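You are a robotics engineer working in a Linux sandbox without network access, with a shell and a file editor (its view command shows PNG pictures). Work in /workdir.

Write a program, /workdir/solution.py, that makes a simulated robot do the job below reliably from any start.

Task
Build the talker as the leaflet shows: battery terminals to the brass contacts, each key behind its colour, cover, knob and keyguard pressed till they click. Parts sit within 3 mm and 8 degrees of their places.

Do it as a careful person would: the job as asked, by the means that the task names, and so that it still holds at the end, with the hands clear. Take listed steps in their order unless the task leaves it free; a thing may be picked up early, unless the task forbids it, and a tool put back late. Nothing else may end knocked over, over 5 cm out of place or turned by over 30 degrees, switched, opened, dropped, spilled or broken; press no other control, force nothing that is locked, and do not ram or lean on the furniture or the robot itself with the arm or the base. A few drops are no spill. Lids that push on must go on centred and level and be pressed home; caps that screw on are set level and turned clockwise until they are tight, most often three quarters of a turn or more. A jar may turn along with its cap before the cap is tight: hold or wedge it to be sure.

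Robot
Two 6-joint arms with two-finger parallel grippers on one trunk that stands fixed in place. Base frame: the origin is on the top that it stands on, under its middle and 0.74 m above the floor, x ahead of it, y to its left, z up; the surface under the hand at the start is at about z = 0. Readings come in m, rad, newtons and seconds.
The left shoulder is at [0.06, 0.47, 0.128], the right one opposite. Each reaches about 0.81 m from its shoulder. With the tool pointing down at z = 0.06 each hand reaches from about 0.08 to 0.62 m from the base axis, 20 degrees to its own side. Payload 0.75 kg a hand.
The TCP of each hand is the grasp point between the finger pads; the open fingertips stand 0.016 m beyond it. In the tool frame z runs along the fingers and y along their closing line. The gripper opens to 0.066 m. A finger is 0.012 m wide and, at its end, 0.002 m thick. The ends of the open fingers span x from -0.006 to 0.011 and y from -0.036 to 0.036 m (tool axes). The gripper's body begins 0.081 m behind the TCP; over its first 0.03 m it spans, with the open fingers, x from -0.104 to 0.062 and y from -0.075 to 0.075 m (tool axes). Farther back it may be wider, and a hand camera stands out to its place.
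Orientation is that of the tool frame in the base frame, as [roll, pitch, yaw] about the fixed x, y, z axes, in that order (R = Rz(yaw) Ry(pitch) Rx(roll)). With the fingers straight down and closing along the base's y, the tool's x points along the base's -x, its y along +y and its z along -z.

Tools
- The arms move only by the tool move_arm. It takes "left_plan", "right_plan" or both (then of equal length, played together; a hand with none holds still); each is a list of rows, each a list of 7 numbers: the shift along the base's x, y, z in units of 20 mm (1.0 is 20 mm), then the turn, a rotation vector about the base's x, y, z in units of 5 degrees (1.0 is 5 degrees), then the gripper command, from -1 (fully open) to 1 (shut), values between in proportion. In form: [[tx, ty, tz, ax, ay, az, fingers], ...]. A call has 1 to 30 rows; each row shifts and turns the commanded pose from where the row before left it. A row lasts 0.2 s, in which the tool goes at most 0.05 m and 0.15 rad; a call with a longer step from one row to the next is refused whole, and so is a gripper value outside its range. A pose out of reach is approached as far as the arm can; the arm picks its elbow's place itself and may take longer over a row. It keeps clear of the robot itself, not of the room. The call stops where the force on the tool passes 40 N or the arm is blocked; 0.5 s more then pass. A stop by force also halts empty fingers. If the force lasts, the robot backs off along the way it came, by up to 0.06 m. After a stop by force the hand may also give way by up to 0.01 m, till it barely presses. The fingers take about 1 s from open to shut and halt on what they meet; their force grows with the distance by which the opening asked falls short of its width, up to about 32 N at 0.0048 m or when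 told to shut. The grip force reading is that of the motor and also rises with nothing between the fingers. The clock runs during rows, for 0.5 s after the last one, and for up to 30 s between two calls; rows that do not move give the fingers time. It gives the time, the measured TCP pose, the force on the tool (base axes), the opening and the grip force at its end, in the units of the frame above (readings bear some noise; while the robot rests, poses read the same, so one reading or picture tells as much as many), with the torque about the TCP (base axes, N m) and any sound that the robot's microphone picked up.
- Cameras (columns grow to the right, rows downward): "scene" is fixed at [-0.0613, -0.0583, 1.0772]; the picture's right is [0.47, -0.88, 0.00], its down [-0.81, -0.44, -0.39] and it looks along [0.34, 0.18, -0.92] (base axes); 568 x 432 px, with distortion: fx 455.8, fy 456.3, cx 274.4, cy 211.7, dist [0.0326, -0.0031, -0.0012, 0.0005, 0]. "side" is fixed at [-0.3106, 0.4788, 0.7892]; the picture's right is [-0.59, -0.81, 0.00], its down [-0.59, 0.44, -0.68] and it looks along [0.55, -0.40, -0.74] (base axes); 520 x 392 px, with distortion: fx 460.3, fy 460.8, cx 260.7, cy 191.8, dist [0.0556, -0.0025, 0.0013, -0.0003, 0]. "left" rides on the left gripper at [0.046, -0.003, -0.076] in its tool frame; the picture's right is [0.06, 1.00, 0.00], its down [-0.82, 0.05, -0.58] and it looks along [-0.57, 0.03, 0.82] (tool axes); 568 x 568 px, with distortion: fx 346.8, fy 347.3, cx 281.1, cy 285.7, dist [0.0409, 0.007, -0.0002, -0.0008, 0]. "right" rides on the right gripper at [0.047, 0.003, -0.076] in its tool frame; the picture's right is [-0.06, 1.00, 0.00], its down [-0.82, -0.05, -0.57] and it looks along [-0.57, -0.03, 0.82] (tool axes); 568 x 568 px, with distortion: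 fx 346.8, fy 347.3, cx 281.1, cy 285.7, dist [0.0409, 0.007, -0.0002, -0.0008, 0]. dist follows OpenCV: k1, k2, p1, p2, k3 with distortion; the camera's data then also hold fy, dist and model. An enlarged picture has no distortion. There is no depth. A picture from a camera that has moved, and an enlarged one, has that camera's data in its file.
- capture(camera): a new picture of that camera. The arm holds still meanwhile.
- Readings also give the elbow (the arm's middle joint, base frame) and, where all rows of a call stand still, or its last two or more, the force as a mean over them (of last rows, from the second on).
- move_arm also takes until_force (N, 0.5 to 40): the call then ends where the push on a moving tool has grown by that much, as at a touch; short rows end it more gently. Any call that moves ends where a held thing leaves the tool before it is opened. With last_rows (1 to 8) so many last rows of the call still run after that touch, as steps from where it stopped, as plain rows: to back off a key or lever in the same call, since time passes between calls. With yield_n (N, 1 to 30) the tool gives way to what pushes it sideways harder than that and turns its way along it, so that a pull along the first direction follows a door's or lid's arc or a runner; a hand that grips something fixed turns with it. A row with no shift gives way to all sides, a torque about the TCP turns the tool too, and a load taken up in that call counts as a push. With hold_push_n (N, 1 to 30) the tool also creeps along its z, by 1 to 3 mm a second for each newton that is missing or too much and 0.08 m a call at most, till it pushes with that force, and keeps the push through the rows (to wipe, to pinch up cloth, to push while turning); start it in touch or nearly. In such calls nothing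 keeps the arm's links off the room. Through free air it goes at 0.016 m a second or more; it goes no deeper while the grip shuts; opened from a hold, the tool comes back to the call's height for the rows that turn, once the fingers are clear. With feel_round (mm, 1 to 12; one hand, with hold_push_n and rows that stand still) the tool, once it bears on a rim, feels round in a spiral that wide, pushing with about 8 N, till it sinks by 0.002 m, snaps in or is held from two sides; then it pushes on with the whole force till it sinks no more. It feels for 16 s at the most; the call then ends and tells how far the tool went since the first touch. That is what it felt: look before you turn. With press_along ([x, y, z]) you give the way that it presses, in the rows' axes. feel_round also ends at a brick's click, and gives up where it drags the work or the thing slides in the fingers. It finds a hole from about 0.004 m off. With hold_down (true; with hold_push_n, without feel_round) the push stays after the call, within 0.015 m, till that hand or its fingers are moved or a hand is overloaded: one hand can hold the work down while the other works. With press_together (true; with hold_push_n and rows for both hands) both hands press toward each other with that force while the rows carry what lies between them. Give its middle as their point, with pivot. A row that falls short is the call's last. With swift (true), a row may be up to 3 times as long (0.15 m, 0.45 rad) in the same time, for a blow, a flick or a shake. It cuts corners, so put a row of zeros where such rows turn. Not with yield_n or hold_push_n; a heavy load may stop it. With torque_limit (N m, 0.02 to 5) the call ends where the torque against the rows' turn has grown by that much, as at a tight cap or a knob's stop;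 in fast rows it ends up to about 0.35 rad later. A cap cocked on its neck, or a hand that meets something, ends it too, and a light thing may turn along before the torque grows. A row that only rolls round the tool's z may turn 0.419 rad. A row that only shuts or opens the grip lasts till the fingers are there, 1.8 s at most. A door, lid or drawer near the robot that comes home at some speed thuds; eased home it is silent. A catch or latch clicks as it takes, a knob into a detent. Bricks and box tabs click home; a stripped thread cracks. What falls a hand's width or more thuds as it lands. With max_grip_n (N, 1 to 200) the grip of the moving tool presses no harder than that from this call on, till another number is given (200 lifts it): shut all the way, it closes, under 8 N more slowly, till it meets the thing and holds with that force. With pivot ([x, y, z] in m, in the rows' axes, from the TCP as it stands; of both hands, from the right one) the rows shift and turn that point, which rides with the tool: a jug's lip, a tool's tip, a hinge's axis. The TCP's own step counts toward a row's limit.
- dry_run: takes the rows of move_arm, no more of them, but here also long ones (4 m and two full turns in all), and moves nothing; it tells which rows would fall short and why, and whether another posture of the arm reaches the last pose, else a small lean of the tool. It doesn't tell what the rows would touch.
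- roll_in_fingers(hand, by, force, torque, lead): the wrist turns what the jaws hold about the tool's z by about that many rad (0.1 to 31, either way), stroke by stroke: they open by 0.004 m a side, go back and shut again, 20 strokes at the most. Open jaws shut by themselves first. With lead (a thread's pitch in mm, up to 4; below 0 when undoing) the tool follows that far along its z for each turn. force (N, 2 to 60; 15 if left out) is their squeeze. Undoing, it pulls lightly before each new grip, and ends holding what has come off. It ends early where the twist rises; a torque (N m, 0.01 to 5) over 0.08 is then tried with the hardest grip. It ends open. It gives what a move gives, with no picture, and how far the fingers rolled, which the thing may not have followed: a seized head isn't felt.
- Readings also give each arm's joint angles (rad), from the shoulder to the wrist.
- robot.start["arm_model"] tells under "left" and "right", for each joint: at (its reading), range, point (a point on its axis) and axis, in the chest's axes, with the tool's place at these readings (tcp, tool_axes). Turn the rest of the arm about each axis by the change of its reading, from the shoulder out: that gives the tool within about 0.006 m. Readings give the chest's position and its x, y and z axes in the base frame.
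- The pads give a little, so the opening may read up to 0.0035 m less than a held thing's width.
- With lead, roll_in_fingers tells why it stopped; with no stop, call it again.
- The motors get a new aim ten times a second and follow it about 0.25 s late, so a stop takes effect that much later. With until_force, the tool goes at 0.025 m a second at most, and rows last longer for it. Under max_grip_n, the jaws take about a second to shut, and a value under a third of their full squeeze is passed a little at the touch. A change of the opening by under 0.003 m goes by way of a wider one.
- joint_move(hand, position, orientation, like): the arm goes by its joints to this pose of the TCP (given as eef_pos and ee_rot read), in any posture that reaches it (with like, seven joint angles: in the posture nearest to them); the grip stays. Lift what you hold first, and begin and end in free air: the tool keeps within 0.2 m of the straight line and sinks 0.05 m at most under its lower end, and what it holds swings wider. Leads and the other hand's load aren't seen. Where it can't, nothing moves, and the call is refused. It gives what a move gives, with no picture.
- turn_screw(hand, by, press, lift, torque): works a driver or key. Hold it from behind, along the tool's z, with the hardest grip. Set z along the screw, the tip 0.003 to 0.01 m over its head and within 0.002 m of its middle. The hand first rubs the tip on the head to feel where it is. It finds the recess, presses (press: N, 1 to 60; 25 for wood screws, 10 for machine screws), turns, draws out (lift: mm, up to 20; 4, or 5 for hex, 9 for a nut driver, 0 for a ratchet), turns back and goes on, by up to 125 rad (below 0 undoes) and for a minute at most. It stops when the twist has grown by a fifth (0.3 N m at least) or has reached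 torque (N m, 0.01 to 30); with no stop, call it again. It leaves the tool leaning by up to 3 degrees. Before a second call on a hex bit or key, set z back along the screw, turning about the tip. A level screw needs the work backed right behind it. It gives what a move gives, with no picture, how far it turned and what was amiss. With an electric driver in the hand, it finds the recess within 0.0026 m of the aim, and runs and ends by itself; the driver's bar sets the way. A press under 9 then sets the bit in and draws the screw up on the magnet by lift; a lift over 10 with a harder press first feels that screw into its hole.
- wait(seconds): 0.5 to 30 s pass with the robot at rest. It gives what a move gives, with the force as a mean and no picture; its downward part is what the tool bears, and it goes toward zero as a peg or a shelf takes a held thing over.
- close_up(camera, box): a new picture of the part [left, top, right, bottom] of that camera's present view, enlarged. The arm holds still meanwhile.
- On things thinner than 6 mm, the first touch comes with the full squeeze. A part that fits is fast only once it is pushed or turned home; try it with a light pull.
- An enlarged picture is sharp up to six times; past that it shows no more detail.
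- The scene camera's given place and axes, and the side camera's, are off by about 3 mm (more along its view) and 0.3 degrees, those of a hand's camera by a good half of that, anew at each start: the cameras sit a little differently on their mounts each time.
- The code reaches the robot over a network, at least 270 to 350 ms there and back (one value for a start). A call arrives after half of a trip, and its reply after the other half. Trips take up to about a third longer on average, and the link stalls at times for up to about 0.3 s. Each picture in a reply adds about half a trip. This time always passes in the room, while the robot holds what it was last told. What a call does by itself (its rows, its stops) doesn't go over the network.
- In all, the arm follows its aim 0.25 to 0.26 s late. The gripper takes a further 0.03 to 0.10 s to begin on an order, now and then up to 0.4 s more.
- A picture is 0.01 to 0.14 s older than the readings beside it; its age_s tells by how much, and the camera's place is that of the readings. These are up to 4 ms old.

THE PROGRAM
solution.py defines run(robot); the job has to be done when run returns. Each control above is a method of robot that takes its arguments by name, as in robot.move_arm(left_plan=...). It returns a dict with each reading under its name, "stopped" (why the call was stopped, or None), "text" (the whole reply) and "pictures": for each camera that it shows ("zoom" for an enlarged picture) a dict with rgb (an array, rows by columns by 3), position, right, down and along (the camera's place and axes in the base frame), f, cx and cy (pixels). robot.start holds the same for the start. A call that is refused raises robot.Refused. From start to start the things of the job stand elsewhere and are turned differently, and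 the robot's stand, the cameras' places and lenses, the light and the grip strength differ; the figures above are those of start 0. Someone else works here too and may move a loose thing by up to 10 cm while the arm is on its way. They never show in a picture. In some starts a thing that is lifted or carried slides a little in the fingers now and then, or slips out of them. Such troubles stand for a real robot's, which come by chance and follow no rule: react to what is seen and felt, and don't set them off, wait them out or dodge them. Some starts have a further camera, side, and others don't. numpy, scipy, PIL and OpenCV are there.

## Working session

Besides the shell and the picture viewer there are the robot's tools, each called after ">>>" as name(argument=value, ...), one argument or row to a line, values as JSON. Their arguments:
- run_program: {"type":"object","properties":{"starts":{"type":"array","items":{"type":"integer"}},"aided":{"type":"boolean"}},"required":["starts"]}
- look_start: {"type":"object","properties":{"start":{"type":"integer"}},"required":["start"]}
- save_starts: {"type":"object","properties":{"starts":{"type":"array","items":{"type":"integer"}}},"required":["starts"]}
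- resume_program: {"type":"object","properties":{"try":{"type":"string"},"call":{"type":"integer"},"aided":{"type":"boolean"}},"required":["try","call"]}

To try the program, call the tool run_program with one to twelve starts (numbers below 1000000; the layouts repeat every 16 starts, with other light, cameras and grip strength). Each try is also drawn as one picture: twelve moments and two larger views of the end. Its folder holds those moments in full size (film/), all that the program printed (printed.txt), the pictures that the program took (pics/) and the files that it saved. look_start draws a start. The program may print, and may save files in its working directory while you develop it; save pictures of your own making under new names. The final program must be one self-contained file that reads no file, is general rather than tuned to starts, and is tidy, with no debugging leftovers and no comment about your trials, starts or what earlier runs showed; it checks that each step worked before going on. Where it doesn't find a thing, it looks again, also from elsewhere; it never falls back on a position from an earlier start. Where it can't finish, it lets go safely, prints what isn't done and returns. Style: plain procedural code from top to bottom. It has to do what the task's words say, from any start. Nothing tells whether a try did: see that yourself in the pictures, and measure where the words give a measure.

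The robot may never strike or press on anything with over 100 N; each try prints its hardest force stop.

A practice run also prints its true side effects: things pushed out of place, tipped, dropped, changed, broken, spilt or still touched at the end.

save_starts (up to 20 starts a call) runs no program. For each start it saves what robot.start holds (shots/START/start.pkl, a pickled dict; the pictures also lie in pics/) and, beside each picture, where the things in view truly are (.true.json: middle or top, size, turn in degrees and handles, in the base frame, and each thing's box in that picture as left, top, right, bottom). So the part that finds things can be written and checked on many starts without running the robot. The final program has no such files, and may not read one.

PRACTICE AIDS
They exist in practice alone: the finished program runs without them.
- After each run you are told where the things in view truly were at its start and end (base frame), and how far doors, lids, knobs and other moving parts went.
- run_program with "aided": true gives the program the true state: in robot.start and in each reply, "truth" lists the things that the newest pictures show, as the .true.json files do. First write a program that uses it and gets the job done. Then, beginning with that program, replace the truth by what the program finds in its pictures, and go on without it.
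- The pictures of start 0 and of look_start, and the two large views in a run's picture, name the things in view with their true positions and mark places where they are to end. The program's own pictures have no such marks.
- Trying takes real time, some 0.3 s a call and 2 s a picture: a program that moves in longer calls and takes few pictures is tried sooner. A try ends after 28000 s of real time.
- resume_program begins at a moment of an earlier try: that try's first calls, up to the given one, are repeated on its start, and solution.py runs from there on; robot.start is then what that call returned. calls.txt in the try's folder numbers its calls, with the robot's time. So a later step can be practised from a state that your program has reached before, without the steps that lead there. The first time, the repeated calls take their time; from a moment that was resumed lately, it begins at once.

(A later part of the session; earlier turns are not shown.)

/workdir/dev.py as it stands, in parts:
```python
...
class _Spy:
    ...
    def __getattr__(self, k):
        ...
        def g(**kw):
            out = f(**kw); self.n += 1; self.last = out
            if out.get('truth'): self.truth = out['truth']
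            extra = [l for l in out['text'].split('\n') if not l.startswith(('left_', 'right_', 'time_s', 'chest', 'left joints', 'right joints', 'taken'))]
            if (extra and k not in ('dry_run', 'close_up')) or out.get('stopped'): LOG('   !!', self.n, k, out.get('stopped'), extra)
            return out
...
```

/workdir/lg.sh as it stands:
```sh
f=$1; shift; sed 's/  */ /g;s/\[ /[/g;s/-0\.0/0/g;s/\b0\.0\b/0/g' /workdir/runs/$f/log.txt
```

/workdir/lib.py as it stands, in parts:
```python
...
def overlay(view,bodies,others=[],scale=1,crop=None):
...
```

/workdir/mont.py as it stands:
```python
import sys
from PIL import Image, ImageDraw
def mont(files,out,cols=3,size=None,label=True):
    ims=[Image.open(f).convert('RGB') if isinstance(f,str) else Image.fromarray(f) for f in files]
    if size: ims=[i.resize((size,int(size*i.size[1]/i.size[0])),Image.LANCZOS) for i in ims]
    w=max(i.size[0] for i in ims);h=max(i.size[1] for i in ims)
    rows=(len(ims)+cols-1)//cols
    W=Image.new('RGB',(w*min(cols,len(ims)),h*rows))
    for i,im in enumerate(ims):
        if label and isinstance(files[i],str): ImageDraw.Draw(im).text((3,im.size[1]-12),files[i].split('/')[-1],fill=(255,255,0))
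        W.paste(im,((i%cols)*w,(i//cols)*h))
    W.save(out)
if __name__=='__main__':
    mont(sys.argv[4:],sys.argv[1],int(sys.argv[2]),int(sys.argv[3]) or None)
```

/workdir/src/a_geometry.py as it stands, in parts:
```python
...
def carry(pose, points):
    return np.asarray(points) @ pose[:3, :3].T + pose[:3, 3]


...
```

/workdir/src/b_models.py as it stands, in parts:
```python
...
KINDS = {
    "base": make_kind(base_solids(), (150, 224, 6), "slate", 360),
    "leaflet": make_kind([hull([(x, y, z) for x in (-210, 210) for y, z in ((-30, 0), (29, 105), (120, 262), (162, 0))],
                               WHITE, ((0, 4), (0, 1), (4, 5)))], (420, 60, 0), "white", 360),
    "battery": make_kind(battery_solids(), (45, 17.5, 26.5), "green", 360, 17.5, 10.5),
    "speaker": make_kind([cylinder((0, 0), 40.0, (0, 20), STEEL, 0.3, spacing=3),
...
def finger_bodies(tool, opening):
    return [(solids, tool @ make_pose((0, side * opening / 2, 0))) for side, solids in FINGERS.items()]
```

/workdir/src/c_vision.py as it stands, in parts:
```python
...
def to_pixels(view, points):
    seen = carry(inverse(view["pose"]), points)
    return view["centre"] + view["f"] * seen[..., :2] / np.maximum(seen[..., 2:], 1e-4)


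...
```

```bash
cd /workdir && bash lg.sh 012_start3 | sed -n '/PLAN/,$p' | grep -v "creep\|travel\|sight [0-9]* base" | tail -n +13 | cut -c1-260 | sed 's/tool \[[^]]*\]//'; bash lg.sh 012_start3 | grep -c creep;  bash lg.sh 012_start3 | grep travel | tail -1
```

```text
 held 90 speaker True m 0.86 n 93 [-2.2 0.1 2.0 -0.1 -2.8 0] open 38.2
 held 93 speaker True m 0.85 n 91 [0 0 0 -0.3 0.2 0] open 38.2
 held 96 speaker True m 0.90 n 102 [-0.1 0.1 0 -0.2 0 0] open 38.2
 held 113 speaker True m 0.87 n 89 [0.3 0 -0.4 -0.5 0.2 0] open 38.2
SET speaker -0.1 [0.1 0.2 0.1 0.5 -0.4 0.1]
 sight 117 speaker True m 0.93 n 127  thing [0.6 -0.3 -0.7 0] rest [0.5 -0.7 -1.2 0.3 0.2 0]
 sight 119 speaker True m 0.98 n 132  thing [0.3 0.5 -0.3 0] rest [0.5 0.2 -0.8 -0.4 0.1 0]
 sight 122 speaker True m 0.99 n 134  thing [-0.8 -0.3 0.2 0] rest [-0.4 -0.5 -0.9 0.2 -0.5 0]
PLAN cover 0.16 left 180
 sight 125 cover True m 1.00 n 181  thing [2.0 0.4 0 -0.2] rest [0 -0.5 -2.1 -0.1 0 0]
 sight 129 cover True m 1.00 n 180  thing [0.7 -0.4 0 0] rest [0 -0.4 -1.1 -0.1 0 0]
 held 137 cover True m 0.99 n 155 [-1.1 0.1 0.5 -0.1 -0.2 -0.2] open 57.3
 held 139 cover True m 0.99 n 146 [0.6 0.1 -0.1 -0.1 -0.1 0] open 57.3
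 held 143 cover True m 0.99 n 140 [0 0 0 0.1 0.1 0] open 57.3
 held 155 cover True m 1.00 n 149 [0.3 0 -0.1 0 0.9 0.1] open 57.3
SET cover 1.5 [0.1 -0.1 1.2 0.7 -0.3 0]
 press 5 [0.8 -0.2 -0.5 -0.5 -0.2 0] [5.7 -5.5 32.4]
 !! 157 move_arm None ['heard: snap']
 press 10 [0.5 0.6 -4.9 -0.3 -0.1 0] [2.9 -2.8 36.8]
 !! 158 move_arm stopped in row 4 (left hand): the force on the tool passed its limit at 40 N (the readings are from after the stop); the commanded pose is now the measured one ['stops so far: 1, the hardest at 40 N', 'stopped in row 4 (left hand): the force o
 press 15 [0.4 2.5 -16.7 0.6 0.5 0] [9.7 -14.1 7.1]
 !! 159 move_arm None ['heard: pop', 'stops so far: 1, the hardest at 40 N']
 eased [9.3 -9.8 16.5 -3.7 -2.6 -0.1] [-0.3 0 -8.0]
 !! 160 move_arm None ['stops so far: 1, the hardest at 40 N']
 !! 161 move_arm None ['stops so far: 1, the hardest at 40 N']
 !! 162 move_arm None ['stops so far: 1, the hardest at 40 N']
 sight 163 cover False m 0.09 n 52  thing [0 0 0 0] rest [0.5 0 -2.8 0.1 0.1 1.7]
PLAN knob 2.25 left 160
 !! 164 move_arm None ['stops so far: 1, the hardest at 40 N']
 sight 165 knob True m 1.00 n 100  thing [2.5 -0.5 0 0] rest [0.1 0 -1.3 0 0 0]
 !! 166 move_arm None ['stops so far: 1, the hardest at 40 N']
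 !! 167 move_arm None ['stops so far: 1, the hardest at 40 N']
 !! 168 move_arm None ['stops so far: 1, the hardest at 40 N']
 sight 169 knob True m 0.69 n 66  thing [0.2 -0.2 0 0] rest [0 0 0 0 0 0]
 !! 170 move_arm None ['stops so far: 1, the hardest at 40 N']
 !! 171 move_arm None ['stops so far: 1, the hardest at 40 N']
 !! 172 move_arm None ['stops so far: 1, the hardest at 40 N']
 !! 173 move_arm None ['stops so far: 1, the hardest at 40 N']
 !! 174 move_arm None ['stops so far: 1, the hardest at 40 N']
 !! 175 move_arm None ['stops so far: 1, the hardest at 40 N']
 held 176 knob True m 0.55 n 29 [-1.5 -0.4 0.6 -0.1 0.3 0] open 21.4
 !! 177 move_arm None ['stops so far: 1, the hardest at 40 N']
 !! 178 move_arm None ['stops so far: 1, the hardest at 40 N']
 held 179 knob False m 0.46 n 24 [-0.2 0 0 0 0 0] open 21.4
 !! 180 move_arm None ['stops so far: 1, the hardest at 40 N']
 !! 181 move_arm None ['stops so far: 1, the hardest at 40 N']
 held 182 knob True m 0.53 n 27 [-0.2 0 0.1 0 0.2 0] open 21.4
 !! 183 move_arm None ['stops so far: 1, the hardest at 40 N']
 !! 184 move_arm None ['stops so far: 1, the hardest at 40 N']
 !! 185 move_arm None ['stops so far: 1, the hardest at 40 N']
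 !! 186 move_arm None ['stops so far: 1, the hardest at 40 N']
 !! 187 move_arm None ['stops so far: 1, the hardest at 40 N']
 !! 188 move_arm None ['stops so far: 1, the hardest at 40 N']
 !! 189 move_arm None ['stops so far: 1, the hardest at 40 N']
 !! 190 move_arm None ['stops so far: 1, the hardest at 40 N']
 !! 191 move_arm None ['stops so far: 1, the hardest at 40 N']
 !! 192 move_arm None ['stops so far: 1, the hardest at 40 N']
 !! 193 move_arm None ['stops so far: 1, the hardest at 40 N']
 !! 194 move_arm None ['stops so far: 1, the hardest at 40 N']
 !! 195 move_arm None ['stops so far: 1, the hardest at 40 N']
 !! 196 move_arm None ['stops so far: 1, the hardest at 40 N']
 !! 197 move_arm None ['stops so far: 1, the hardest at 40 N']
 held 198 knob True m 0.53 n 27 [-0.1 0 0.3 0 0.1 0] open 21.4
SET knob 9.9 [0.9 -1.2 9.6 -0.8 -0.1 0.3]
 !! 199 move_arm None ['stops so far: 1, the hardest at 40 N']
 press 5 [-1.2 1.2 0 0.6 0.1 -0.3] [5.8 -7.5 24.3]
 !! 200 move_arm None ['stops so far: 1, the hardest at 40 N']
 press 10 [-1.8 1.6 -0.5 0.9 0.2 -0.5] [-0.9 1.0 33.2]
 !! 201 move_arm stopped in row 4 (left hand): the force on the tool passed its limit at 41 N (the readings are from after the stop); the commanded pose is now the measured one ['stops so far: 2, the hardest at 41 N', 'stopped in row 4 (left hand): the force o
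 press 15 [-1.8 2.7 -3.3 1.4 0.3 -0.6] [0.7 -2.5 3.3]
 !! 202 move_arm None ['stops so far: 2, the hardest at 41 N']
 eased [8.7 -16.7 66.3 -6.5 -4.3 -0.4] [0.1 0.9 -6.9]
 !! 203 move_arm None ['stops so far: 2, the hardest at 41 N']
 !! 204 move_arm None ['stops so far: 2, the hardest at 41 N']
 !! 205 move_arm None ['stops so far: 2, the hardest at 41 N']
 sight 206 knob False m 0.20 n 15  thing [0 0 0 0] rest [0.2 0.2 -2.5 -0.1 0 0]
PLAN switch 1.62 left 170
 !! 207 move_arm None ['stops so far: 2, the hardest at 41 N']
 sight 208 switch True m 0.98 n 140  thing [1.2 -0.1 0 -0.6] rest [-0.1 -0.8 -2.4 -0.4 0 0]
 !! 209 move_arm None ['stops so far: 2, the hardest at 41 N']
 !! 210 move_arm None ['stops so far: 2, the hardest at 41 N']
 !! 211 move_arm None ['stops so far: 2, the hardest at 41 N']
 sight 212 switch True m 0.99 n 143  thing [0.1 -1.0 0 0.3] rest [-0.1 -0.6 -1.3 -0.8 0.1 0]
 !! 213 move_arm None ['stops so far: 2, the hardest at 41 N']
 !! 214 move_arm None ['stops so far: 2, the hardest at 41 N']
 !! 215 move_arm None ['stops so far: 2, the hardest at 41 N']
 !! 216 move_arm None ['stops so far: 2, the hardest at 41 N']
 held 217 switch True m 0.91 n 95 [-1.2 0.1 1.2 -0.1 -1.1 -0.1] open 20.7
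 !! 218 move_arm None ['stops so far: 2, the hardest at 41 N']
 held 219 switch True m 0.94 n 97 [-0.2 0 0.3 -0.1 -0.4 -0.1] open 20.7
 !! 220 move_arm None ['stops so far: 2, the hardest at 41 N']
 !! 221 move_arm None ['stops so far: 2, the hardest at 41 N']
 !! 222 move_arm None ['stops so far: 2, the hardest at 41 N']
 held 223 switch True m 0.92 n 100 [-0.1 0.1 0.2 -0.2 0.1 0.2] open 20.7
 !! 224 move_arm None ['stops so far: 2, the hardest at 41 N']
 !! 225 move_arm None ['stops so far: 2, the hardest at 41 N']
 !! 226 move_arm None ['stops so far: 2, the hardest at 41 N']
 !! 227 move_arm None ['stops so far: 2, the hardest at 41 N']
 !! 228 move_arm None ['stops so far: 2, the hardest at 41 N']
 !! 229 move_arm None ['stops so far: 2, the hardest at 41 N']
 !! 230 move_arm None ['stops so far: 2, the hardest at 41 N']
 !! 231 move_arm None ['stops so far: 2, the hardest at 41 N']
 !! 232 move_arm None ['stops so far: 2, the hardest at 41 N']
 !! 233 move_arm None ['stops so far: 2, the hardest at 41 N']
 !! 234 move_arm None ['stops so far: 2, the hardest at 41 N']
 !! 235 move_arm None ['stops so far: 2, the hardest at 41 N']
 !! 236 move_arm None ['stops so far: 2, the hardest at 41 N']
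 !! 237 move_arm None ['stops so far: 2, the hardest at 41 N']
 !! 238 move_arm None ['stops so far: 2, the hardest at 41 N']
 !! 239 move_arm None ['stops so far: 2, the hardest at 41 N']
 !! 240 move_arm None ['stops so far: 2, the hardest at 41 N']
 held 241 switch True m 0.98 n 82 [-0.1 0 0.4 -0.1 1.0 0.2] open 20.7
SET switch -2.0 [0.3 -1.7 -2.7 0.5 -0.1 -0.1]
 !! 242 move_arm None ['stops so far: 2, the hardest at 41 N']
 !! 243 move_arm None ['stops so far: 2, the hardest at 41 N']
 !! 244 move_arm None ['stops so far: 2, the hardest at 41 N']
 !! 245 move_arm None ['stops so far: 2, the hardest at 41 N']
 sight 246 switch True m 0.96 n 95  thing [-0.1 -0.1 -1.1 0.6] rest [0.4 -0.8 -1.3 0.3 0 0]
PLAN switch 1.06 left 180
 !! 247 move_arm None ['stops so far: 2, the hardest at 41 N']
 sight 248 switch True m 0.99 n 139  thing [1.8 -0.4 0 -1.1] rest [0.2 -0.4 -1.8 -0.4 -0.4 0]
 !! 249 move_arm None ['stops so far: 2, the hardest at 41 N']
 !! 250 move_arm None ['stops so far: 2, the hardest at 41 N']
 !! 251 move_arm None ['stops so far: 2, the hardest at 41 N']
 sight 252 switch True m 0.99 n 134  thing [0.4 -0.8 0 0.1] rest [0.2 -0.3 -1.1 -0.7 -0.6 0]
 !! 253 move_arm None ['stops so far: 2, the hardest at 41 N']
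 !! 254 move_arm None ['stops so far: 2, the hardest at 41 N']
 !! 255 move_arm None ['stops so far: 2, the hardest at 41 N']
 !! 256 move_arm None ['stops so far: 2, the hardest at 41 N']
 held 257 switch True m 0.97 n 101 [-1.1 0.2 0.6 -0.2 -1.6 0.1] open 20.8
 !! 258 move_arm None ['stops so far: 2, the hardest at 41 N']
 held 259 switch True m 0.97 n 107 [-0.4 0 0.9 0 0.5 0] open 20.8
 !! 260 move_arm None ['stops so far: 2, the hardest at 41 N']
 !! 261 move_arm None ['stops so far: 2, the hardest at 41 N']
 !! 262 move_arm None ['stops so far: 2, the hardest at 41 N']
 held 263 switch True m 0.72 n 78 [2.0 -0.1 -0.2 0.1 4.5 -0.1] open 20.8
 !! 264 move_arm None ['stops so far: 2, the hardest at 41 N']
 !! 265 move_arm None ['stops so far: 2, the hardest at 41 N']
 !! 266 move_arm None ['stops so far: 2, the hardest at 41 N']
 !! 267 move_arm None ['stops so far: 2, the hardest at 41 N']
 !! 268 move_arm None ['stops so far: 2, the hardest at 41 N']
 !! 269 move_arm None ['stops so far: 2, the hardest at 41 N']
 !! 270 move_arm None ['stops so far: 2, the hardest at 41 N']
 !! 271 move_arm None ['stops so far: 2, the hardest at 41 N']
 held 272 switch True m 0.99 n 87 [-2.1 0.2 0.7 -0.1 -3.6 0.1] open 20.8
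SET switch -1.7 [0.4 -1.9 -2.4 -3.9 -0.6 0]
 !! 273 move_arm None ['stops so far: 2, the hardest at 41 N']
 !! 274 move_arm None ['stops so far: 2, the hardest at 41 N']
 !! 275 move_arm None ['stops so far: 2, the hardest at 41 N']
 !! 276 move_arm None ['stops so far: 2, the hardest at 41 N']
 sight 277 switch True m 0.98 n 99  thing [-0.1 -0.1 -1.2 0.5] rest [0.5 -0.7 -1.3 0 0.2 0]
PLAN switch 1.08 left 180
 !! 278 move_arm None ['stops so far: 2, the hardest at 41 N']
 sight 279 switch True m 0.99 n 134  thing [-1.1 0.2 0 -0.1] rest [1.1 -0.3 -4.5 0 -0.6 0]
 !! 280 move_arm None ['stops so far: 2, the hardest at 41 N']
 !! 281 move_arm None ['stops so far: 2, the hardest at 41 N']
 !! 282 move_arm None ['stops so far: 2, the hardest at 41 N']
 sight 283 switch True m 0.99 n 134  thing [0.3 -0.1 0 0] rest [1.3 -0.3 -3.8 -0.2 -0.7 0]
 !! 284 move_arm None ['stops so far: 2, the hardest at 41 N']
 !! 285 move_arm None ['stops so far: 2, the hardest at 41 N']
 !! 286 move_arm None ['stops so far: 2, the hardest at 41 N']
 !! 287 move_arm None ['stops so far: 2, the hardest at 41 N']
 !! 288 move_arm None ['stops so far: 2, the hardest at 41 N']
 !! 289 move_arm None ['stops so far: 2, the hardest at 41 N']
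 !! 290 move_arm None ['stops so far: 2, the hardest at 41 N']
 held 291 switch True m 0.99 n 115 [-1.9 0.1 2.9 -0.1 -1.5 0] open 20.5
 !! 292 move_arm None ['stops so far: 2, the hardest at 41 N']
 !! 293 move_arm None ['stops so far: 2, the hardest at 41 N']
 held 294 switch True m 0.95 n 100 [-0.2 -0.1 0.8 0.2 0.7 -0.1] open 20.5
 !! 295 move_arm None ['stops so far: 2, the hardest at 41 N']
 !! 296 move_arm None ['stops so far: 2, the hardest at 41 N']
 !! 297 move_arm None ['stops so far: 2, the hardest at 41 N']
 !! 298 move_arm None ['stops so far: 2, the hardest at 41 N']
 held 299 switch True m 0.80 n 94 [0.3 0 -0.5 -0.1 -0.1 -0.1] open 20.5
 !! 300 move_arm None ['stops so far: 2, the hardest at 41 N']
 !! 301 move_arm None ['stops so far: 2, the hardest at 41 N']
 !! 302 move_arm None ['stops so far: 2, the hardest at 41 N']
 !! 303 move_arm None ['stops so far: 2, the hardest at 41 N']
 !! 304 move_arm None ['stops so far: 2, the hardest at 41 N']
 !! 305 move_arm None ['stops so far: 2, the hardest at 41 N']
 !! 306 move_arm None ['stops so far: 2, the hardest at 41 N']
 !! 307 move_arm None ['stops so far: 2, the hardest at 41 N']
 !! 308 move_arm None ['stops so far: 2, the hardest at 41 N']
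 !! 309 move_arm None ['stops so far: 2, the hardest at 41 N']
 held 310 switch True m 0.71 n 61 [1.5 0.1 -2.4 -0.1 -0.1 -0.2] open 20.5
SET switch -2.0 [0.4 0.6 0.1 -0.3 -0.5 0.2]
 !! 311 move_arm None ['stops so far: 2, the hardest at 41 N']
 !! 312 move_arm None ['stops so far: 2, the hardest at 41 N']
 !! 313 move_arm None ['stops so far: 2, the hardest at 41 N']
 !! 314 move_arm None ['stops so far: 2, the hardest at 41 N']
 sight 315 switch True m 0.98 n 97  thing [-0.1 -0.2 -1.0 0.6] rest [0.5 -0.9 -1.5 0 0.2 0]
 !! 316 move_arm None ['stops so far: 2, the hardest at 41 N']
 sight 317 switch True m 0.95 n 95  thing [0.2 -0.5 -0.4 -0.5] rest [0.4 0.1 -0.7 0.1 0 0]
 !! 318 move_arm None ['stops so far: 2, the hardest at 41 N']
 !! 319 move_arm None ['stops so far: 2, the hardest at 41 N']
 sight 320 switch True m 0.90 n 92  thing [0.2 -0.4 -0.2 0.1] rest [-0.4 -0.5 -1.0 -0.1 -0.3 0]
PLAN blue key 1.93 right 160
 !! 321 move_arm None ['stops so far: 2, the hardest at 41 N']
 !! 322 move_arm None ['stops so far: 2, the hardest at 41 N']
 !! 323 move_arm None ['stops so far: 2, the hardest at 41 N']
 !! 324 move_arm None ['stops so far: 2, the hardest at 41 N']
 sight 325 blue key True m 0.93 n 84  thing [-0.2 2.3 0 0.4] rest [0.1 0.1 -2.1 0 -0.4 0]
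 !! 326 move_arm None ['stops so far: 2, the hardest at 41 N']
 !! 327 move_arm None ['stops so far: 2, the hardest at 41 N']
 sight 328 blue key True m 0.78 n 66  thing [0.3 0.3 0 0] rest [0 0.1 -1.2 0.2 -0.1 0]
 !! 329 move_arm None ['stops so far: 2, the hardest at 41 N']
 !! 330 move_arm None ['stops so far: 2, the hardest at 41 N']
 !! 331 move_arm None ['stops so far: 2, the hardest at 41 N']
 !! 332 move_arm None ['stops so far: 2, the hardest at 41 N']
 held 333 blue key True m 0.98 n 56 [0.4 0.1 0.8 0.1 -0.8 0] open 37.7
 !! 334 move_arm None ['stops so far: 2, the hardest at 41 N']
 !! 335 move_arm None ['stops so far: 2, the hardest at 41 N']
 held 336 blue key True m 0.90 n 54 [-1.1 0 3.8 -0.1 1.7 -0.1] open 37.0
 !! 337 move_arm None ['stops so far: 2, the hardest at 41 N']
 !! 338 move_arm None ['stops so far: 2, the hardest at 41 N']
 held 339 blue key True m 0.83 n 36 [0.4 -0.3 -1.1 -0.2 -0.6 -0.1] open 37.0
 !! 340 move_arm None ['stops so far: 2, the hardest at 41 N']
 !! 341 move_arm None ['stops so far: 2, the hardest at 41 N']
 !! 342 move_arm None ['stops so far: 2, the hardest at 41 N']
 !! 343 move_arm None ['stops so far: 2, the hardest at 41 N']
 !! 344 move_arm None ['stops so far: 2, the hardest at 41 N']
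 !! 345 move_arm None ['stops so far: 2, the hardest at 41 N']
 !! 346 move_arm None ['stops so far: 2, the hardest at 41 N']
 !! 347 move_arm None ['stops so far: 2, the hardest at 41 N']
 !! 348 move_arm None ['stops so far: 2, the hardest at 41 N']
 !! 349 move_arm None ['stops so far: 2, the hardest at 41 N']
 !! 350 move_arm None ['stops so far: 2, the hardest at 41 N']
 !! 351 move_arm None ['stops so far: 2, the hardest at 41 N']
 !! 352 move_arm None ['stops so far: 2, the hardest at 41 N']
 !! 353 move_arm None ['stops so far: 2, the hardest at 41 N']
 !! 354 move_arm None ['stops so far: 2, the hardest at 41 N']
 !! 355 move_arm None ['stops so far: 2, the hardest at 41 N']
 !! 356 move_arm None ['stops so far: 2, the hardest at 41 N']
 held 357 blue key True m 0.96 n 50 [-0.4 0.4 1.2 0.1 0.6 0] open 37.0
SET blue key 1.8 [0.4 1.0 0.4 0.7 -0.6 -0.2]
 !! 358 move_arm None ['stops so far: 2, the hardest at 41 N']
 !! 359 move_arm None ['stops so far: 2, the hardest at 41 N']
 !! 360 move_arm None ['stops so far: 2, the hardest at 41 N']
 !! 361 move_arm None ['stops so far: 2, the hardest at 41 N']
 !! 362 move_arm None ['stops so far: 2, the hardest at 41 N']
 sight 363 blue key True m 0.85 n 154  thing [0.2 0.5 0.1 0] rest [0.2 0.4 -0.7 0 0.1 0]
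PLAN green key 0.52 right 180
 !! 364 move_arm None ['stops so far: 2, the hardest at 41 N']
 sight 365 green key True m 0.98 n 147  thing [0.7 0.6 0 -0.1] rest [0.4 0.4 -2.7 0.1 -0.3 0]
 !! 366 move_arm None ['stops so far: 2, the hardest at 41 N']
 !! 367 move_arm None ['stops so far: 2, the hardest at 41 N']
 !! 368 move_arm None ['stops so far: 2, the hardest at 41 N']
 sight 369 green key True m 0.97 n 126  thing [0.7 0.8 0 0] rest [0.3 0.2 -1.1 -0.1 -0.2 0]
 !! 370 move_arm None ['stops so far: 2, the hardest at 41 N']
 !! 371 move_arm None ['stops so far: 2, the hardest at 41 N']
 !! 372 move_arm None ['stops so far: 2, the hardest at 41 N']
 !! 373 move_arm None ['stops so far: 2, the hardest at 41 N']
 held 374 green key True m 0.94 n 82 [-1.2 -0.1 0.9 0.1 -0.1 0] open 37.6
 !! 375 move_arm None ['stops so far: 2, the hardest at 41 N']
 held 376 green key True m 0.84 n 80 [0.3 0 -0.2 -0.1 -0.2 0] open 37.6
 !! 377 move_arm None ['stops so far: 2, the hardest at 41 N']
 !! 378 move_arm None ['stops so far: 2, the hardest at 41 N']
 held 379 green key True m 0.82 n 75 [0 0.1 0.1 -0.1 0.1 0] open 37.6
 !! 380 move_arm None ['stops so far: 2, the hardest at 41 N']
 !! 381 move_arm None ['stops so far: 2, the hardest at 41 N']
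 !! 382 move_arm None ['stops so far: 2, the hardest at 41 N']
 !! 383 move_arm None ['stops so far: 2, the hardest at 41 N']
 !! 384 move_arm None ['stops so far: 2, the hardest at 41 N']
 !! 385 move_arm None ['stops so far: 2, the hardest at 41 N']
 !! 386 move_arm None ['stops so far: 2, the hardest at 41 N']
 !! 387 move_arm None ['stops so far: 2, the hardest at 41 N']
 !! 388 move_arm None ['stops so far: 2, the hardest at 41 N']
 !! 389 move_arm None ['stops so far: 2, the hardest at 41 N']
 !! 390 move_arm None ['stops so far: 2, the hardest at 41 N']
 !! 391 move_arm None ['stops so far: 2, the hardest at 41 N']
 !! 392 move_arm None ['stops so far: 2, the hardest at 41 N']
 !! 393 move_arm None ['stops so far: 2, the hardest at 41 N']
 held 394 green key True m 0.51 n 60 [0.2 0.1 -1.7 0 0.4 0] open 37.6
SET green key -0.7 [0.3 0.8 1.2 0.2 0.2 0]
 !! 395 move_arm None ['stops so far: 2, the hardest at 41 N']
 !! 396 move_arm None ['stops so far: 2, the hardest at 41 N']
 !! 397 move_arm None ['stops so far: 2, the hardest at 41 N']
 !! 398 move_arm None ['stops so far: 2, the hardest at 41 N']
 sight 399 green key True m 0.62 n 129  thing [-0.1 1.1 0.2 0] rest [0.4 0.9 -1.4 -0.1 0.1 0]
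PLAN red key 0.01 right 180
 !! 400 move_arm None ['stops so far: 2, the hardest at 41 N']
 sight 401 red key True m 0.98 n 150  thing [0.5 0.8 0 -0.1] rest [0.5 0.8 -3.8 0.2 -0.3 0]
 !! 402 move_arm None ['stops so far: 2, the hardest at 41 N']
 !! 403 move_arm None ['stops so far: 2, the hardest at 41 N']
 !! 404 move_arm None ['stops so far: 2, the hardest at 41 N']
 sight 405 red key True m 0.96 n 121  thing [0.2 0.5 0 0] rest [0.5 0.7 -2.6 0.1 -0.2 0]
 !! 406 move_arm None ['stops so far: 2, the hardest at 41 N']
 !! 407 move_arm None ['stops so far: 2, the hardest at 41 N']
 !! 408 move_arm None ['stops so far: 2, the hardest at 41 N']
 !! 409 move_arm None ['stops so far: 2, the hardest at 41 N']
 !! 410 move_arm None ['stops so far: 2, the hardest at 41 N']
 !! 411 move_arm None ['stops so far: 2, the hardest at 41 N']
 !! 412 move_arm None ['stops so far: 2, the hardest at 41 N']
 !! 413 move_arm None ['stops so far: 2, the hardest at 41 N']
 held 414 red key True m 0.92 n 76 [0.1 0 2.0 0.1 -0.2 0] open 37.9
 !! 415 move_arm None ['stops so far: 2, the hardest at 41 N']
 held 416 red key True m 0.86 n 76 [0.3 0 -0.3 0 -0.1 0] open 37.9
 !! 417 move_arm None ['stops so far: 2, the hardest at 41 N']
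 !! 418 move_arm None ['stops so far: 2, the hardest at 41 N']
 !! 419 move_arm None ['stops so far: 2, the hardest at 41 N']
 held 420 red key True m 0.83 n 70 [0 0.1 0.1 0 0 0] open 37.9
 !! 421 move_arm None ['stops so far: 2, the hardest at 41 N']
 !! 422 move_arm None ['stops so far: 2, the hardest at 41 N']
 !! 423 move_arm None ['stops so far: 2, the hardest at 41 N']
 !! 424 move_arm None ['stops so far: 2, the hardest at 41 N']
 !! 425 move_arm None ['stops so far: 2, the hardest at 41 N']
 !! 426 move_arm None ['stops so far: 2, the hardest at 41 N']
 !! 427 move_arm None ['stops so far: 2, the hardest at 41 N']
 !! 428 move_arm None ['stops so far: 2, the hardest at 41 N']
 !! 429 move_arm None ['stops so far: 2, the hardest at 41 N']
 !! 430 move_arm None ['stops so far: 2, the hardest at 41 N']
 held 431 red key True m 0.82 n 70 [-0.1 0.1 0.3 0 0 0] open 37.9
SET red key -0.1 [0.9 1.3 -0.8 0.5 -0.3 -0.2]
 !! 432 move_arm None ['stops so far: 2, the hardest at 41 N']
 !! 433 move_arm None ['stops so far: 2, the hardest at 41 N']
 !! 434 move_arm None ['stops so far: 2, the hardest at 41 N']
 !! 435 move_arm None ['stops so far: 2, the hardest at 41 N']
 sight 436 red key True m 0.74 n 126  thing [0.3 0.6 0.5 0] rest [0.3 0.6 -0.9 0 0 0]
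 !! 437 move_arm None ['stops so far: 2, the hardest at 41 N']
 sight 438 red key True m 0.84 n 133  thing [0.5 0 0.1 0] rest [0.2 -0.2 0.5 -0.1 0.1 0]
 !! 439 move_arm None ['stops so far: 2, the hardest at 41 N']
 !! 440 move_arm None ['stops so far: 2, the hardest at 41 N']
 sight 441 red key True m 0.78 n 122  thing [0.5 -0.1 -1.5 0] rest [0.6 -0.1 -1.0 0.2 0 0]
PLAN keyguard 0.08 right 180
 !! 442 move_arm None ['stops so far: 2, the hardest at 41 N']
 sight 443 keyguard True m 0.96 n 254  thing [1.5 -0.8 0 0] rest [0 0.4 -2.0 -0.1 0.1 0]
 !! 444 move_arm None ['stops so far: 2, the hardest at 41 N']
 !! 445 move_arm None ['stops so far: 2, the hardest at 41 N']
 !! 446 move_arm None ['stops so far: 2, the hardest at 41 N']
 sight 447 keyguard True m 0.98 n 249  thing [0.1 0 0 0] rest [0.1 0.3 -1.2 0 0.1 0]
 !! 448 move_arm None ['stops so far: 2, the hardest at 41 N']
 !! 449 move_arm None ['stops so far: 2, the hardest at 41 N']
 !! 450 move_arm None ['stops so far: 2, the hardest at 41 N']
 !! 451 move_arm None ['stops so far: 2, the hardest at 41 N']
 !! 452 move_arm None ['stops so far: 2, the hardest at 41 N']
 !! 453 move_arm None ['stops so far: 2, the hardest at 41 N']
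 held 454 keyguard True m 0.89 n 198 [0.2 0.1 1.4 -0.2 -0.3 0] open 57.2
 !! 455 move_arm None ['stops so far: 2, the hardest at 41 N']
 held 456 keyguard True m 0.93 n 193 [0 0 3.9 0 0.1 0.1] open 57.2
 !! 457 move_arm None ['stops so far: 2, the hardest at 41 N']
 !! 458 move_arm None ['stops so far: 2, the hardest at 41 N']
 !! 459 move_arm None ['stops so far: 2, the hardest at 41 N']
 !! 460 move_arm None ['stops so far: 2, the hardest at 41 N']
 !! 461 move_arm None ['stops so far: 2, the hardest at 41 N']
 held 462 keyguard True m 0.95 n 187 [0 0 -0.1 0 0.1 0] open 57.2
 !! 463 move_arm None ['stops so far: 2, the hardest at 41 N']
 !! 464 move_arm None ['stops so far: 2, the hardest at 41 N']
 !! 465 move_arm None ['stops so far: 2, the hardest at 41 N']
 !! 466 move_arm None ['stops so far: 2, the hardest at 41 N']
 !! 467 move_arm None ['stops so far: 2, the hardest at 41 N']
 !! 468 move_arm None ['stops so far: 2, the hardest at 41 N']
 !! 469 move_arm None ['stops so far: 2, the hardest at 41 N']
 !! 470 move_arm None ['stops so far: 2, the hardest at 41 N']
 !! 471 move_arm None ['stops so far: 2, the hardest at 41 N']
 !! 472 move_arm None ['stops so far: 2, the hardest at 41 N']
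 !! 473 move_arm None ['stops so far: 2, the hardest at 41 N']
 !! 474 move_arm None ['stops so far: 2, the hardest at 41 N']
 !! 475 move_arm None ['stops so far: 2, the hardest at 41 N']
 !! 476 move_arm None ['stops so far: 2, the hardest at 41 N']
 !! 477 move_arm None ['stops so far: 2, the hardest at 41 N']
 !! 478 move_arm None ['stops so far: 2, the hardest at 41 N']
 !! 479 move_arm None ['stops so far: 2, the hardest at 41 N']
 !! 480 move_arm None ['heard: snap', 'stops so far: 2, the hardest at 41 N']
 !! 481 move_arm None ['stops so far: 2, the hardest at 41 N']
 !! 482 move_arm None ['stops so far: 2, the hardest at 41 N']
 !! 483 move_arm None ['stops so far: 2, the hardest at 41 N']
 held 484 keyguard True m 0.93 n 156 [0.3 0.1 -0.5 -0.3 0.1 -0.1] open 57.2
SET keyguard 0.1 [0.1 0 0 -0.1 0 0.1]
 !! 485 move_arm None ['stops so far: 2, the hardest at 41 N']
 press 5 [-0.3 0 -2.0 0.3 0 0.1] [1.6 0 29.5]
 !! 486 move_arm None ['stops so far: 2, the hardest at 41 N']
 press 10 [-0.2 -0.2 -10.0 -0.1 0.1 0.1] [0.6 -1.3 35.9]
 !! 487 move_arm stopped in row 4 (right hand): the force on the tool passed its limit at 40 N (the readings are from after the stop); the commanded pose is now the measured one ['stops so far: 3, the hardest at 41 N', 'stopped in row 4 (right hand): the force
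 press 15 [-0.2 -0.1 -10.7 -0.1 0.1 0.1] [3.7 5.7 1.1]
 !! 488 move_arm None ['stops so far: 3, the hardest at 41 N']
 eased [5.2 12.4 0.9 2.9 -1.2 0.1] [4.6 12.5 -14.4]
 !! 489 move_arm None ['stops so far: 3, the hardest at 41 N']
 !! 490 move_arm None ['stops so far: 3, the hardest at 41 N']
 !! 491 move_arm None ['stops so far: 3, the hardest at 41 N']
 sight 492 keyguard True m 0.58 n 179  thing [0.4 0.7 9.2 -0.2] rest [-0.1 -0.4 0.6 -0.5 -0.3 0]
 !! 493 move_arm None ['stops so far: 3, the hardest at 41 N']
 sight 494 keyguard False m 0.04 n 11  thing [0 0 0 0] rest [-0.5 0.3 1.0 -0.1 0 0.1]
 !! 495 move_arm None ['stops so far: 3, the hardest at 41 N']
 !! 496 move_arm None ['stops so far: 3, the hardest at 41 N']
 sight 497 keyguard False m 0.51 n 180  thing [0 0 0 0] rest [6.8 0 -9.2 -0.1 -0.5 0.3]
289
 travel 496 right [265.6 23.9 100.1] miss [0.8 1.0 5.5 2.5 -0.3 -0.7] q [1.3 0.6 1.1 -0.3 1.4 1.4] t 1062
```

View /workdir/runs/012_start3/film.png

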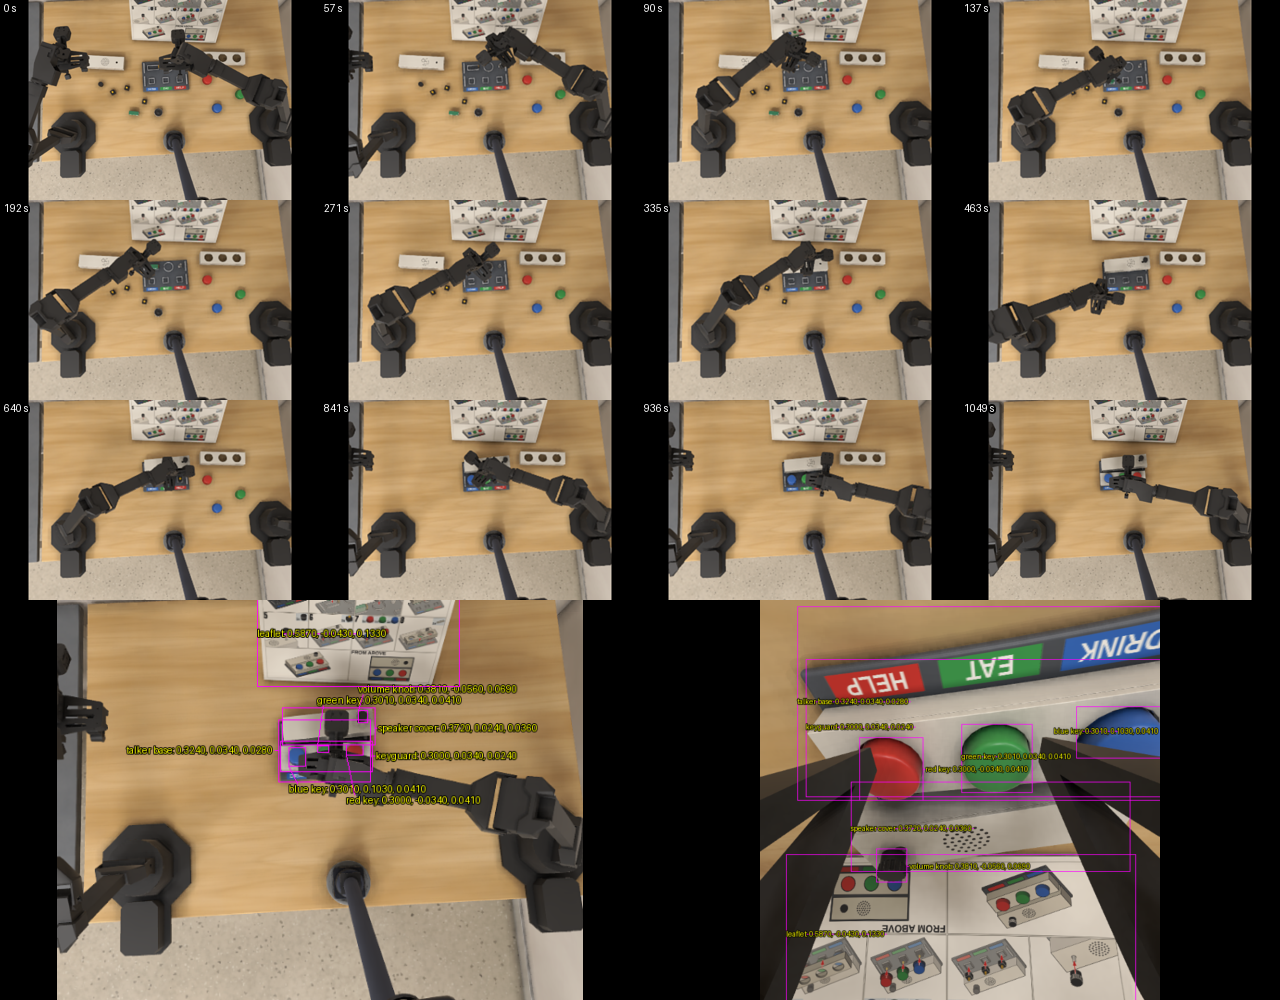

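```bash
cd /workdir && sed -i "s/'right joints', 'taken'/'right joints', 'taken', 'stops so far', 'stopped'/" dev.py; bash lg.sh 012_start3 | grep "sight [0-9]* base" | tail -n +11 | sed 's/thing.*//;s/ sight//;s/base //;s/tool//;s/True//' | awk '{printf "%s |", $0} END{print ""}' | cut -c1-3600; bash lg.sh 012_start3 | grep "creep" | awk '($2>=144 && $2<=154)||($2>=224 && $2<=240)||($2>=476 && $2<=483)' | sed 's/ creep//;s/miss //'
```

```text
 51  m 0.83 n 338  [-0.2 0.4 -0.2 -0.3 -0.2 -0.1]  | 54  m 0.82 n 244  [0.2 0 0 0 -0.1 0]  | 71  m 0.86 n 166  [0.1 0.1 -0.1 -0.1 0 0]  | 77  m 0.86 n 735  [-0.3 -0.1 0.1 0 -0.2 0.1]  | 93  m 0.87 n 390  [0 -0.3 0.4 -0.1 -0.1 0.1]  | 96  m 0.86 n 277  [-0.1 0.1 -0.1 0 -0.1 0]  | 113  m 0.71 n 207  [0.9 -1.1 0 0.1 0 -0.1]  | 117  m 0.96 n 541  [-0.1 -1.3 0 -0.2 0 -0.1]  | 119  m 0.90 n 520  [-0.4 -1.6 -0.7 -0.1 0 -0.1]  | 122  m 0.92 n 683  [1.5 -1.2 -0.1 -0.1 0 0]  | 139  m 0.80 n 145  [-0.1 -0.1 -0.3 0 -0.1 0]  | 143  m 0.94 n 135  [-0.1 -0.2 -0.2 0 0 0]  | 155  m 0.92 n 111  [-0.2 0 -0.1 0 0 0]  | 163  m 0.84 n 247  [-1.1 1.2 -0.2 0.1 0.1 0.2]  | 179  m 0.88 n 235  [0.1 1.7 0.3 0.1 0.2 -0.1]  | 182  m 0.91 n 185  [0.1 -0.1 0.1 0 0 0]  | 198  m 0.89 n 170  [0 0 0 0 0 0]  | 206  m 0.92 n 220  [-0.8 0.7 0.3 0 0.2 0]  | 219  m 0.85 n 173  [-0.3 0.6 -0.6 -0.1 0.1 0]  | 223  m 0.85 n 127  [-0.2 0.4 -0.2 -0.1 -0.1 0]  | 241  m 0.84 n 119  [0 -0.3 -0.1 0.1 0 -0.1]  | 246  m 0.97 n 274  [0.4 -0.1 0.1 -0.2 -0.1 0.1]  | 259  m 0.94 n 318  [-0.8 1.3 -2.1 0.4 0.2 0]  | 263  m 0.85 n 309  [0 0.4 -0.5 -0.1 0 0]  | 272  m 0.86 n 322  [0 0 -0.1 0 0 0]  | 277  m 0.81 n 389  [0.7 0.1 0.3 -0.1 -0.2 0]  | 294  m 0.94 n 268  [-0.5 0.3 0.3 0.1 0.1 0.1]  | 299  m 0.83 n 192  [0.1 0 -0.1 0 0 0]  | 310  m 0.81 n 168  [0 -0.2 0.1 0 0 0]  | 315  m 0.95 n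 324  [0.6 -0.1 0.4 -0.1 -0.2 0.1]  | 317  m 0.88 n 446  [0.5 2.1 0.2 0 -0.1 0]  | 320  m 0.92 n 406  [-1.7 1.6 0.1 0.1 0.3 -0.2]  | 336  m 0.94 n 87  [-0.6 1.4 0.6 0.3 0 0.1]  | 339  m 0.95 n 111  [-0.5 -0.2 -0.2 0.3 0 0.1]  | 357  m 0.86 n 112  [0.2 -0.1 0 0.1 0.1 0]  | 363  m 0.95 n 156  [-0.9 1.8 0.1 0.4 0.3 0.1]  | 376  m 0.92 n 198  [0 -0.1 -0.8 0.2 0.1 0.1]  | 379  m 0.87 n 163  [0.1 0.1 -0.1 0 0.1 0]  | 394  m 0.81 n 122  [0.1 -0.1 0.2 0 0 0]  | 399  m 0.98 n 198  [0.2 0 -0.1 -0.1 -0.1 -0.1]  | 416  m 0.89 n 215  [-0.4 -0.1 -1.0 -0.2 0 0]  | 420  m 0.85 n 162  [0 0.1 -0.6 0 0 0]  | 431  m 0.83 n 149  [0.2 0.1 -0.3 0 0 0]  | 436  m 0.74 n 211  [0 -0.1 0 0 -0.1 -0.1]  | 438  m 0.94 n 200  [0.1 0.2 -0.1 0 0.2 0.1]  | 441  m 0.91 n 220  [-0.3 -0.2 -0.5 0.1 0 -0.2]  | 456 False m 0.00 n 0  [0 0 0 0 0 0]  | 462  m 1.00 n 65  [-0.4 0.9 0.1 0.1 0.1 0.1]  | 484  m 0.77 n 60  [-0.3 -0.1 -0.5 0 0 0.1]  | 492 False m 0.02 n 1  [0 0 0 0 0 0]  | 494 False m 0.00 n 0  [0 0 0 0 0 0]  | 497 False m 0.24 n 50  [0 0 0 0 0 0]  |
 144 dz -5.0 z 58.5 [0.1 -1.5 0.4 0 -0.3 -0.1] F [1.5 -2.1 1.9]
 145 dz -1.0 z 58.3 [-0.2 -0.9 -0.8 0.1 0 0] F [-2.8 5.3 2.0]
 146 dz -0.8 z 58.2 [-0.1 -0.8 -0.7 0 0 0] F [-2.9 4.7 0.7]
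 147 dz -0.7 z 57.0 [0.2 -0.3 0.5 0 0 -0.1] F [-10.2 15.7 -1.8]
 148 dz -4.0 z 52.0 [-0.1 0 1.0 0 0.1 0] F [-5.3 9.3 -0.5]
 149 dz -4.0 z 46.8 [1.0 -0.4 1.2 0 0.1 0] F [2.9 -4.0 3.6]
 150 dz -4.0 z 43.3 [0.4 -1.3 -0.5 -0.2 -0.1 0.3] F [-3.1 5.7 1.4]
 151 dz -4.0 z 42.0 [0.1 -0.6 -2.7 0 0 0] F [-3.4 8.4 3.5]
 152 dz -4.0 z 39.6 [-0.4 -0.2 -1.6 -0.1 0.1 0.1] F [-4.6 8.8 6.1]
 153 dz -4.0 z 39.2 [-0.6 0.2 -3.6 0 0.1 0.1] F [2.9 -2.9 16.3]
 154 dz -4.0 z 39.0 [-0.5 0.6 -3.8 0.2 0.3 0.1] F [6.4 -6.3 20.2]
 224 dz -6.1 z 40.0 [-1.2 0.5 1.6 -0.1 0.1 0.1] F [0.5 -4.1 4.3]
 225 dz -0.3 z 38.1 [0.4 0.8 1.6 0 -0.4 0] F [6.2 -13.3 0.9]
 226 dz 1.6 z 36.0 [1.1 -0.2 3.7 -0.2 -0.4 0] F [3.5 -7.0 -1.2]
 227 dz 3.7 z 36.0 [0.8 -0.9 3.7 -0.5 -0.1 0] F [2.4 -4.2 -3.5]
 228 dz 3.7 z 35.7 [0.1 -0.8 4.0 -0.2 0 0] F [8.1 -16.6 -1.8]
 229 dz 4.0 z 40.0 [0.1 -0.5 -0.3 -0.3 0 0.1] F [-1.4 4.5 -5.3]
 230 dz -0.3 z 40.8 [-0.4 0.9 -1.1 0.2 -0.1 0] F [5.9 -14.7 -0.4]
 231 dz -1.1 z 38.6 [-0.1 0.5 1.1 0.2 -0.1 0] F [9.6 -17.8 -0.3]
 232 dz 1.1 z 39.7 [-0.8 1.0 0 0.4 0.4 0] F [7.9 -17.2 -2.3]
 233 dz 0 z 39.9 [0.5 -1.3 -0.2 -0.3 0 0.1] F [-2.4 5.0 -1.8]
 234 dz -0.2 z 40.1 [0 0 -0.4 0.2 -0.1 0] F [-2.1 3.5 0.8]
 235 dz -4.0 z 35.9 [0.7 -1.0 0.3 0.1 -0.1 -0.1] F [2.3 -3.7 2.9]
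 236 dz -4.0 z 35.4 [-0.2 -0.5 -3.5 0.2 0.3 0.1] F [-7.6 16.5 -0.5]
 237 dz -4.0 z 34.8 [0.4 0 -3.4 0 0.3 0] F [-6.2 12.4 3.4]
 238 dz -4.0 z 30.1 [-0.3 1.2 0.7 0 0.1 0.1] F [-2.9 5.5 2.5]
 239 dz -4.0 z 29.6 [-0.8 1.6 -3.5 0.6 -0.3 0.2] F [4.5 -10.7 12.3]
 240 dz -4.0 z 29.7 [-0.8 1.5 -4.1 0.7 0 0] F [-1.0 1.7 10.4]
 476 dz -4.0 z 62.5 [0 0.3 -0.9 -0.1 0 0] F [-3.4 -8.9 0.7]
 477 dz -4.0 z 58.8 [0.1 0.8 -0.3 0 0 0] F [-0.5 1.0 2.9]
 478 dz -4.0 z 54.4 [0.4 1.3 0.4 0.1 -0.1 0] F [0.9 2.8 2.8]
 479 dz -4.0 z 48.8 [0.2 0.9 1.6 0.3 -0.2 0] F [-1.7 -3.2 2.6]
 480 dz -4.0 z 44.4 [0.1 1.2 0.4 0.3 -0.1 -0.1] F [2.1 0.2 6.6]
 481 dz -4.0 z 44.1 [0 1.2 -3.7 -0.1 0.1 -0.1] F [4.2 5.0 18.0]
 482 dz -4.0 z 44.1 [-0.1 1.0 -4.0 0 0.1 -0.1] F [-11.0 -27.2 11.7]
 483 dz -4.0 z 44.1 [-0.1 0.8 -4.0 0 0.1 -0.1] F [-8.0 -20.4 17.8]
```

```bash
cd /workdir && cat > vw.py <<'E'
from lib import *
import sys
def loadv(run): return pickle.load(open(f'runs/{run}/views.pkl','rb'))
def asview(e): return dict(image=e['image'].astype(np.float32),f=e['f'],centre=e['centre'],pose=e['pose'])
def oth(e): return [(KINDS[n]['solids'],p) for n,p in e['others'] if np.linalg.norm(p[:3,3]-e['fit'][:3,3])<0.3]+finger_bodies(e['tool'],e['opening'])
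if __name__=='__main__':
    V=loadv(sys.argv[1]);ims=[];size=int(sys.argv[3])
    for a in sys.argv[4:]:
        i=int(a.rstrip('rcb'));E=[e for e in V if e['id']==i];e=E[0] if 'b' in a else E[-1];v=asview(e)
        crop=None;sc=1
        if 'c' in a:
            px=to_pixels(v,carry(e['fit'],np.concatenate([s['edges'][:,:3] for s in KINDS[e['name']]['solids']])));c=(px.min(0)+px.max(0))/2;r=min((px.max(0)-px.min(0)).max()/2+22,284);c=np.clip(c,r,568-r)
            crop=[*(c-r),*(c+r)];sc=size/(2*r)
        v2=dict(v,image=255*(v['image']/255)**0.75)
        ims.append(overlay(v2,[] if 'r' in a else [(KINDS[e['name']]['solids'],e['fit'])],oth(e),sc,crop))
    mont.mont(ims,'pics/m.png',int(sys.argv[2]),size)
E
python3 vw.py 012_start3 4 330 41c 54c 96c 143 169c 176c 182rc 263c 299c 328c 379c 462
```

```text
(no output)
```

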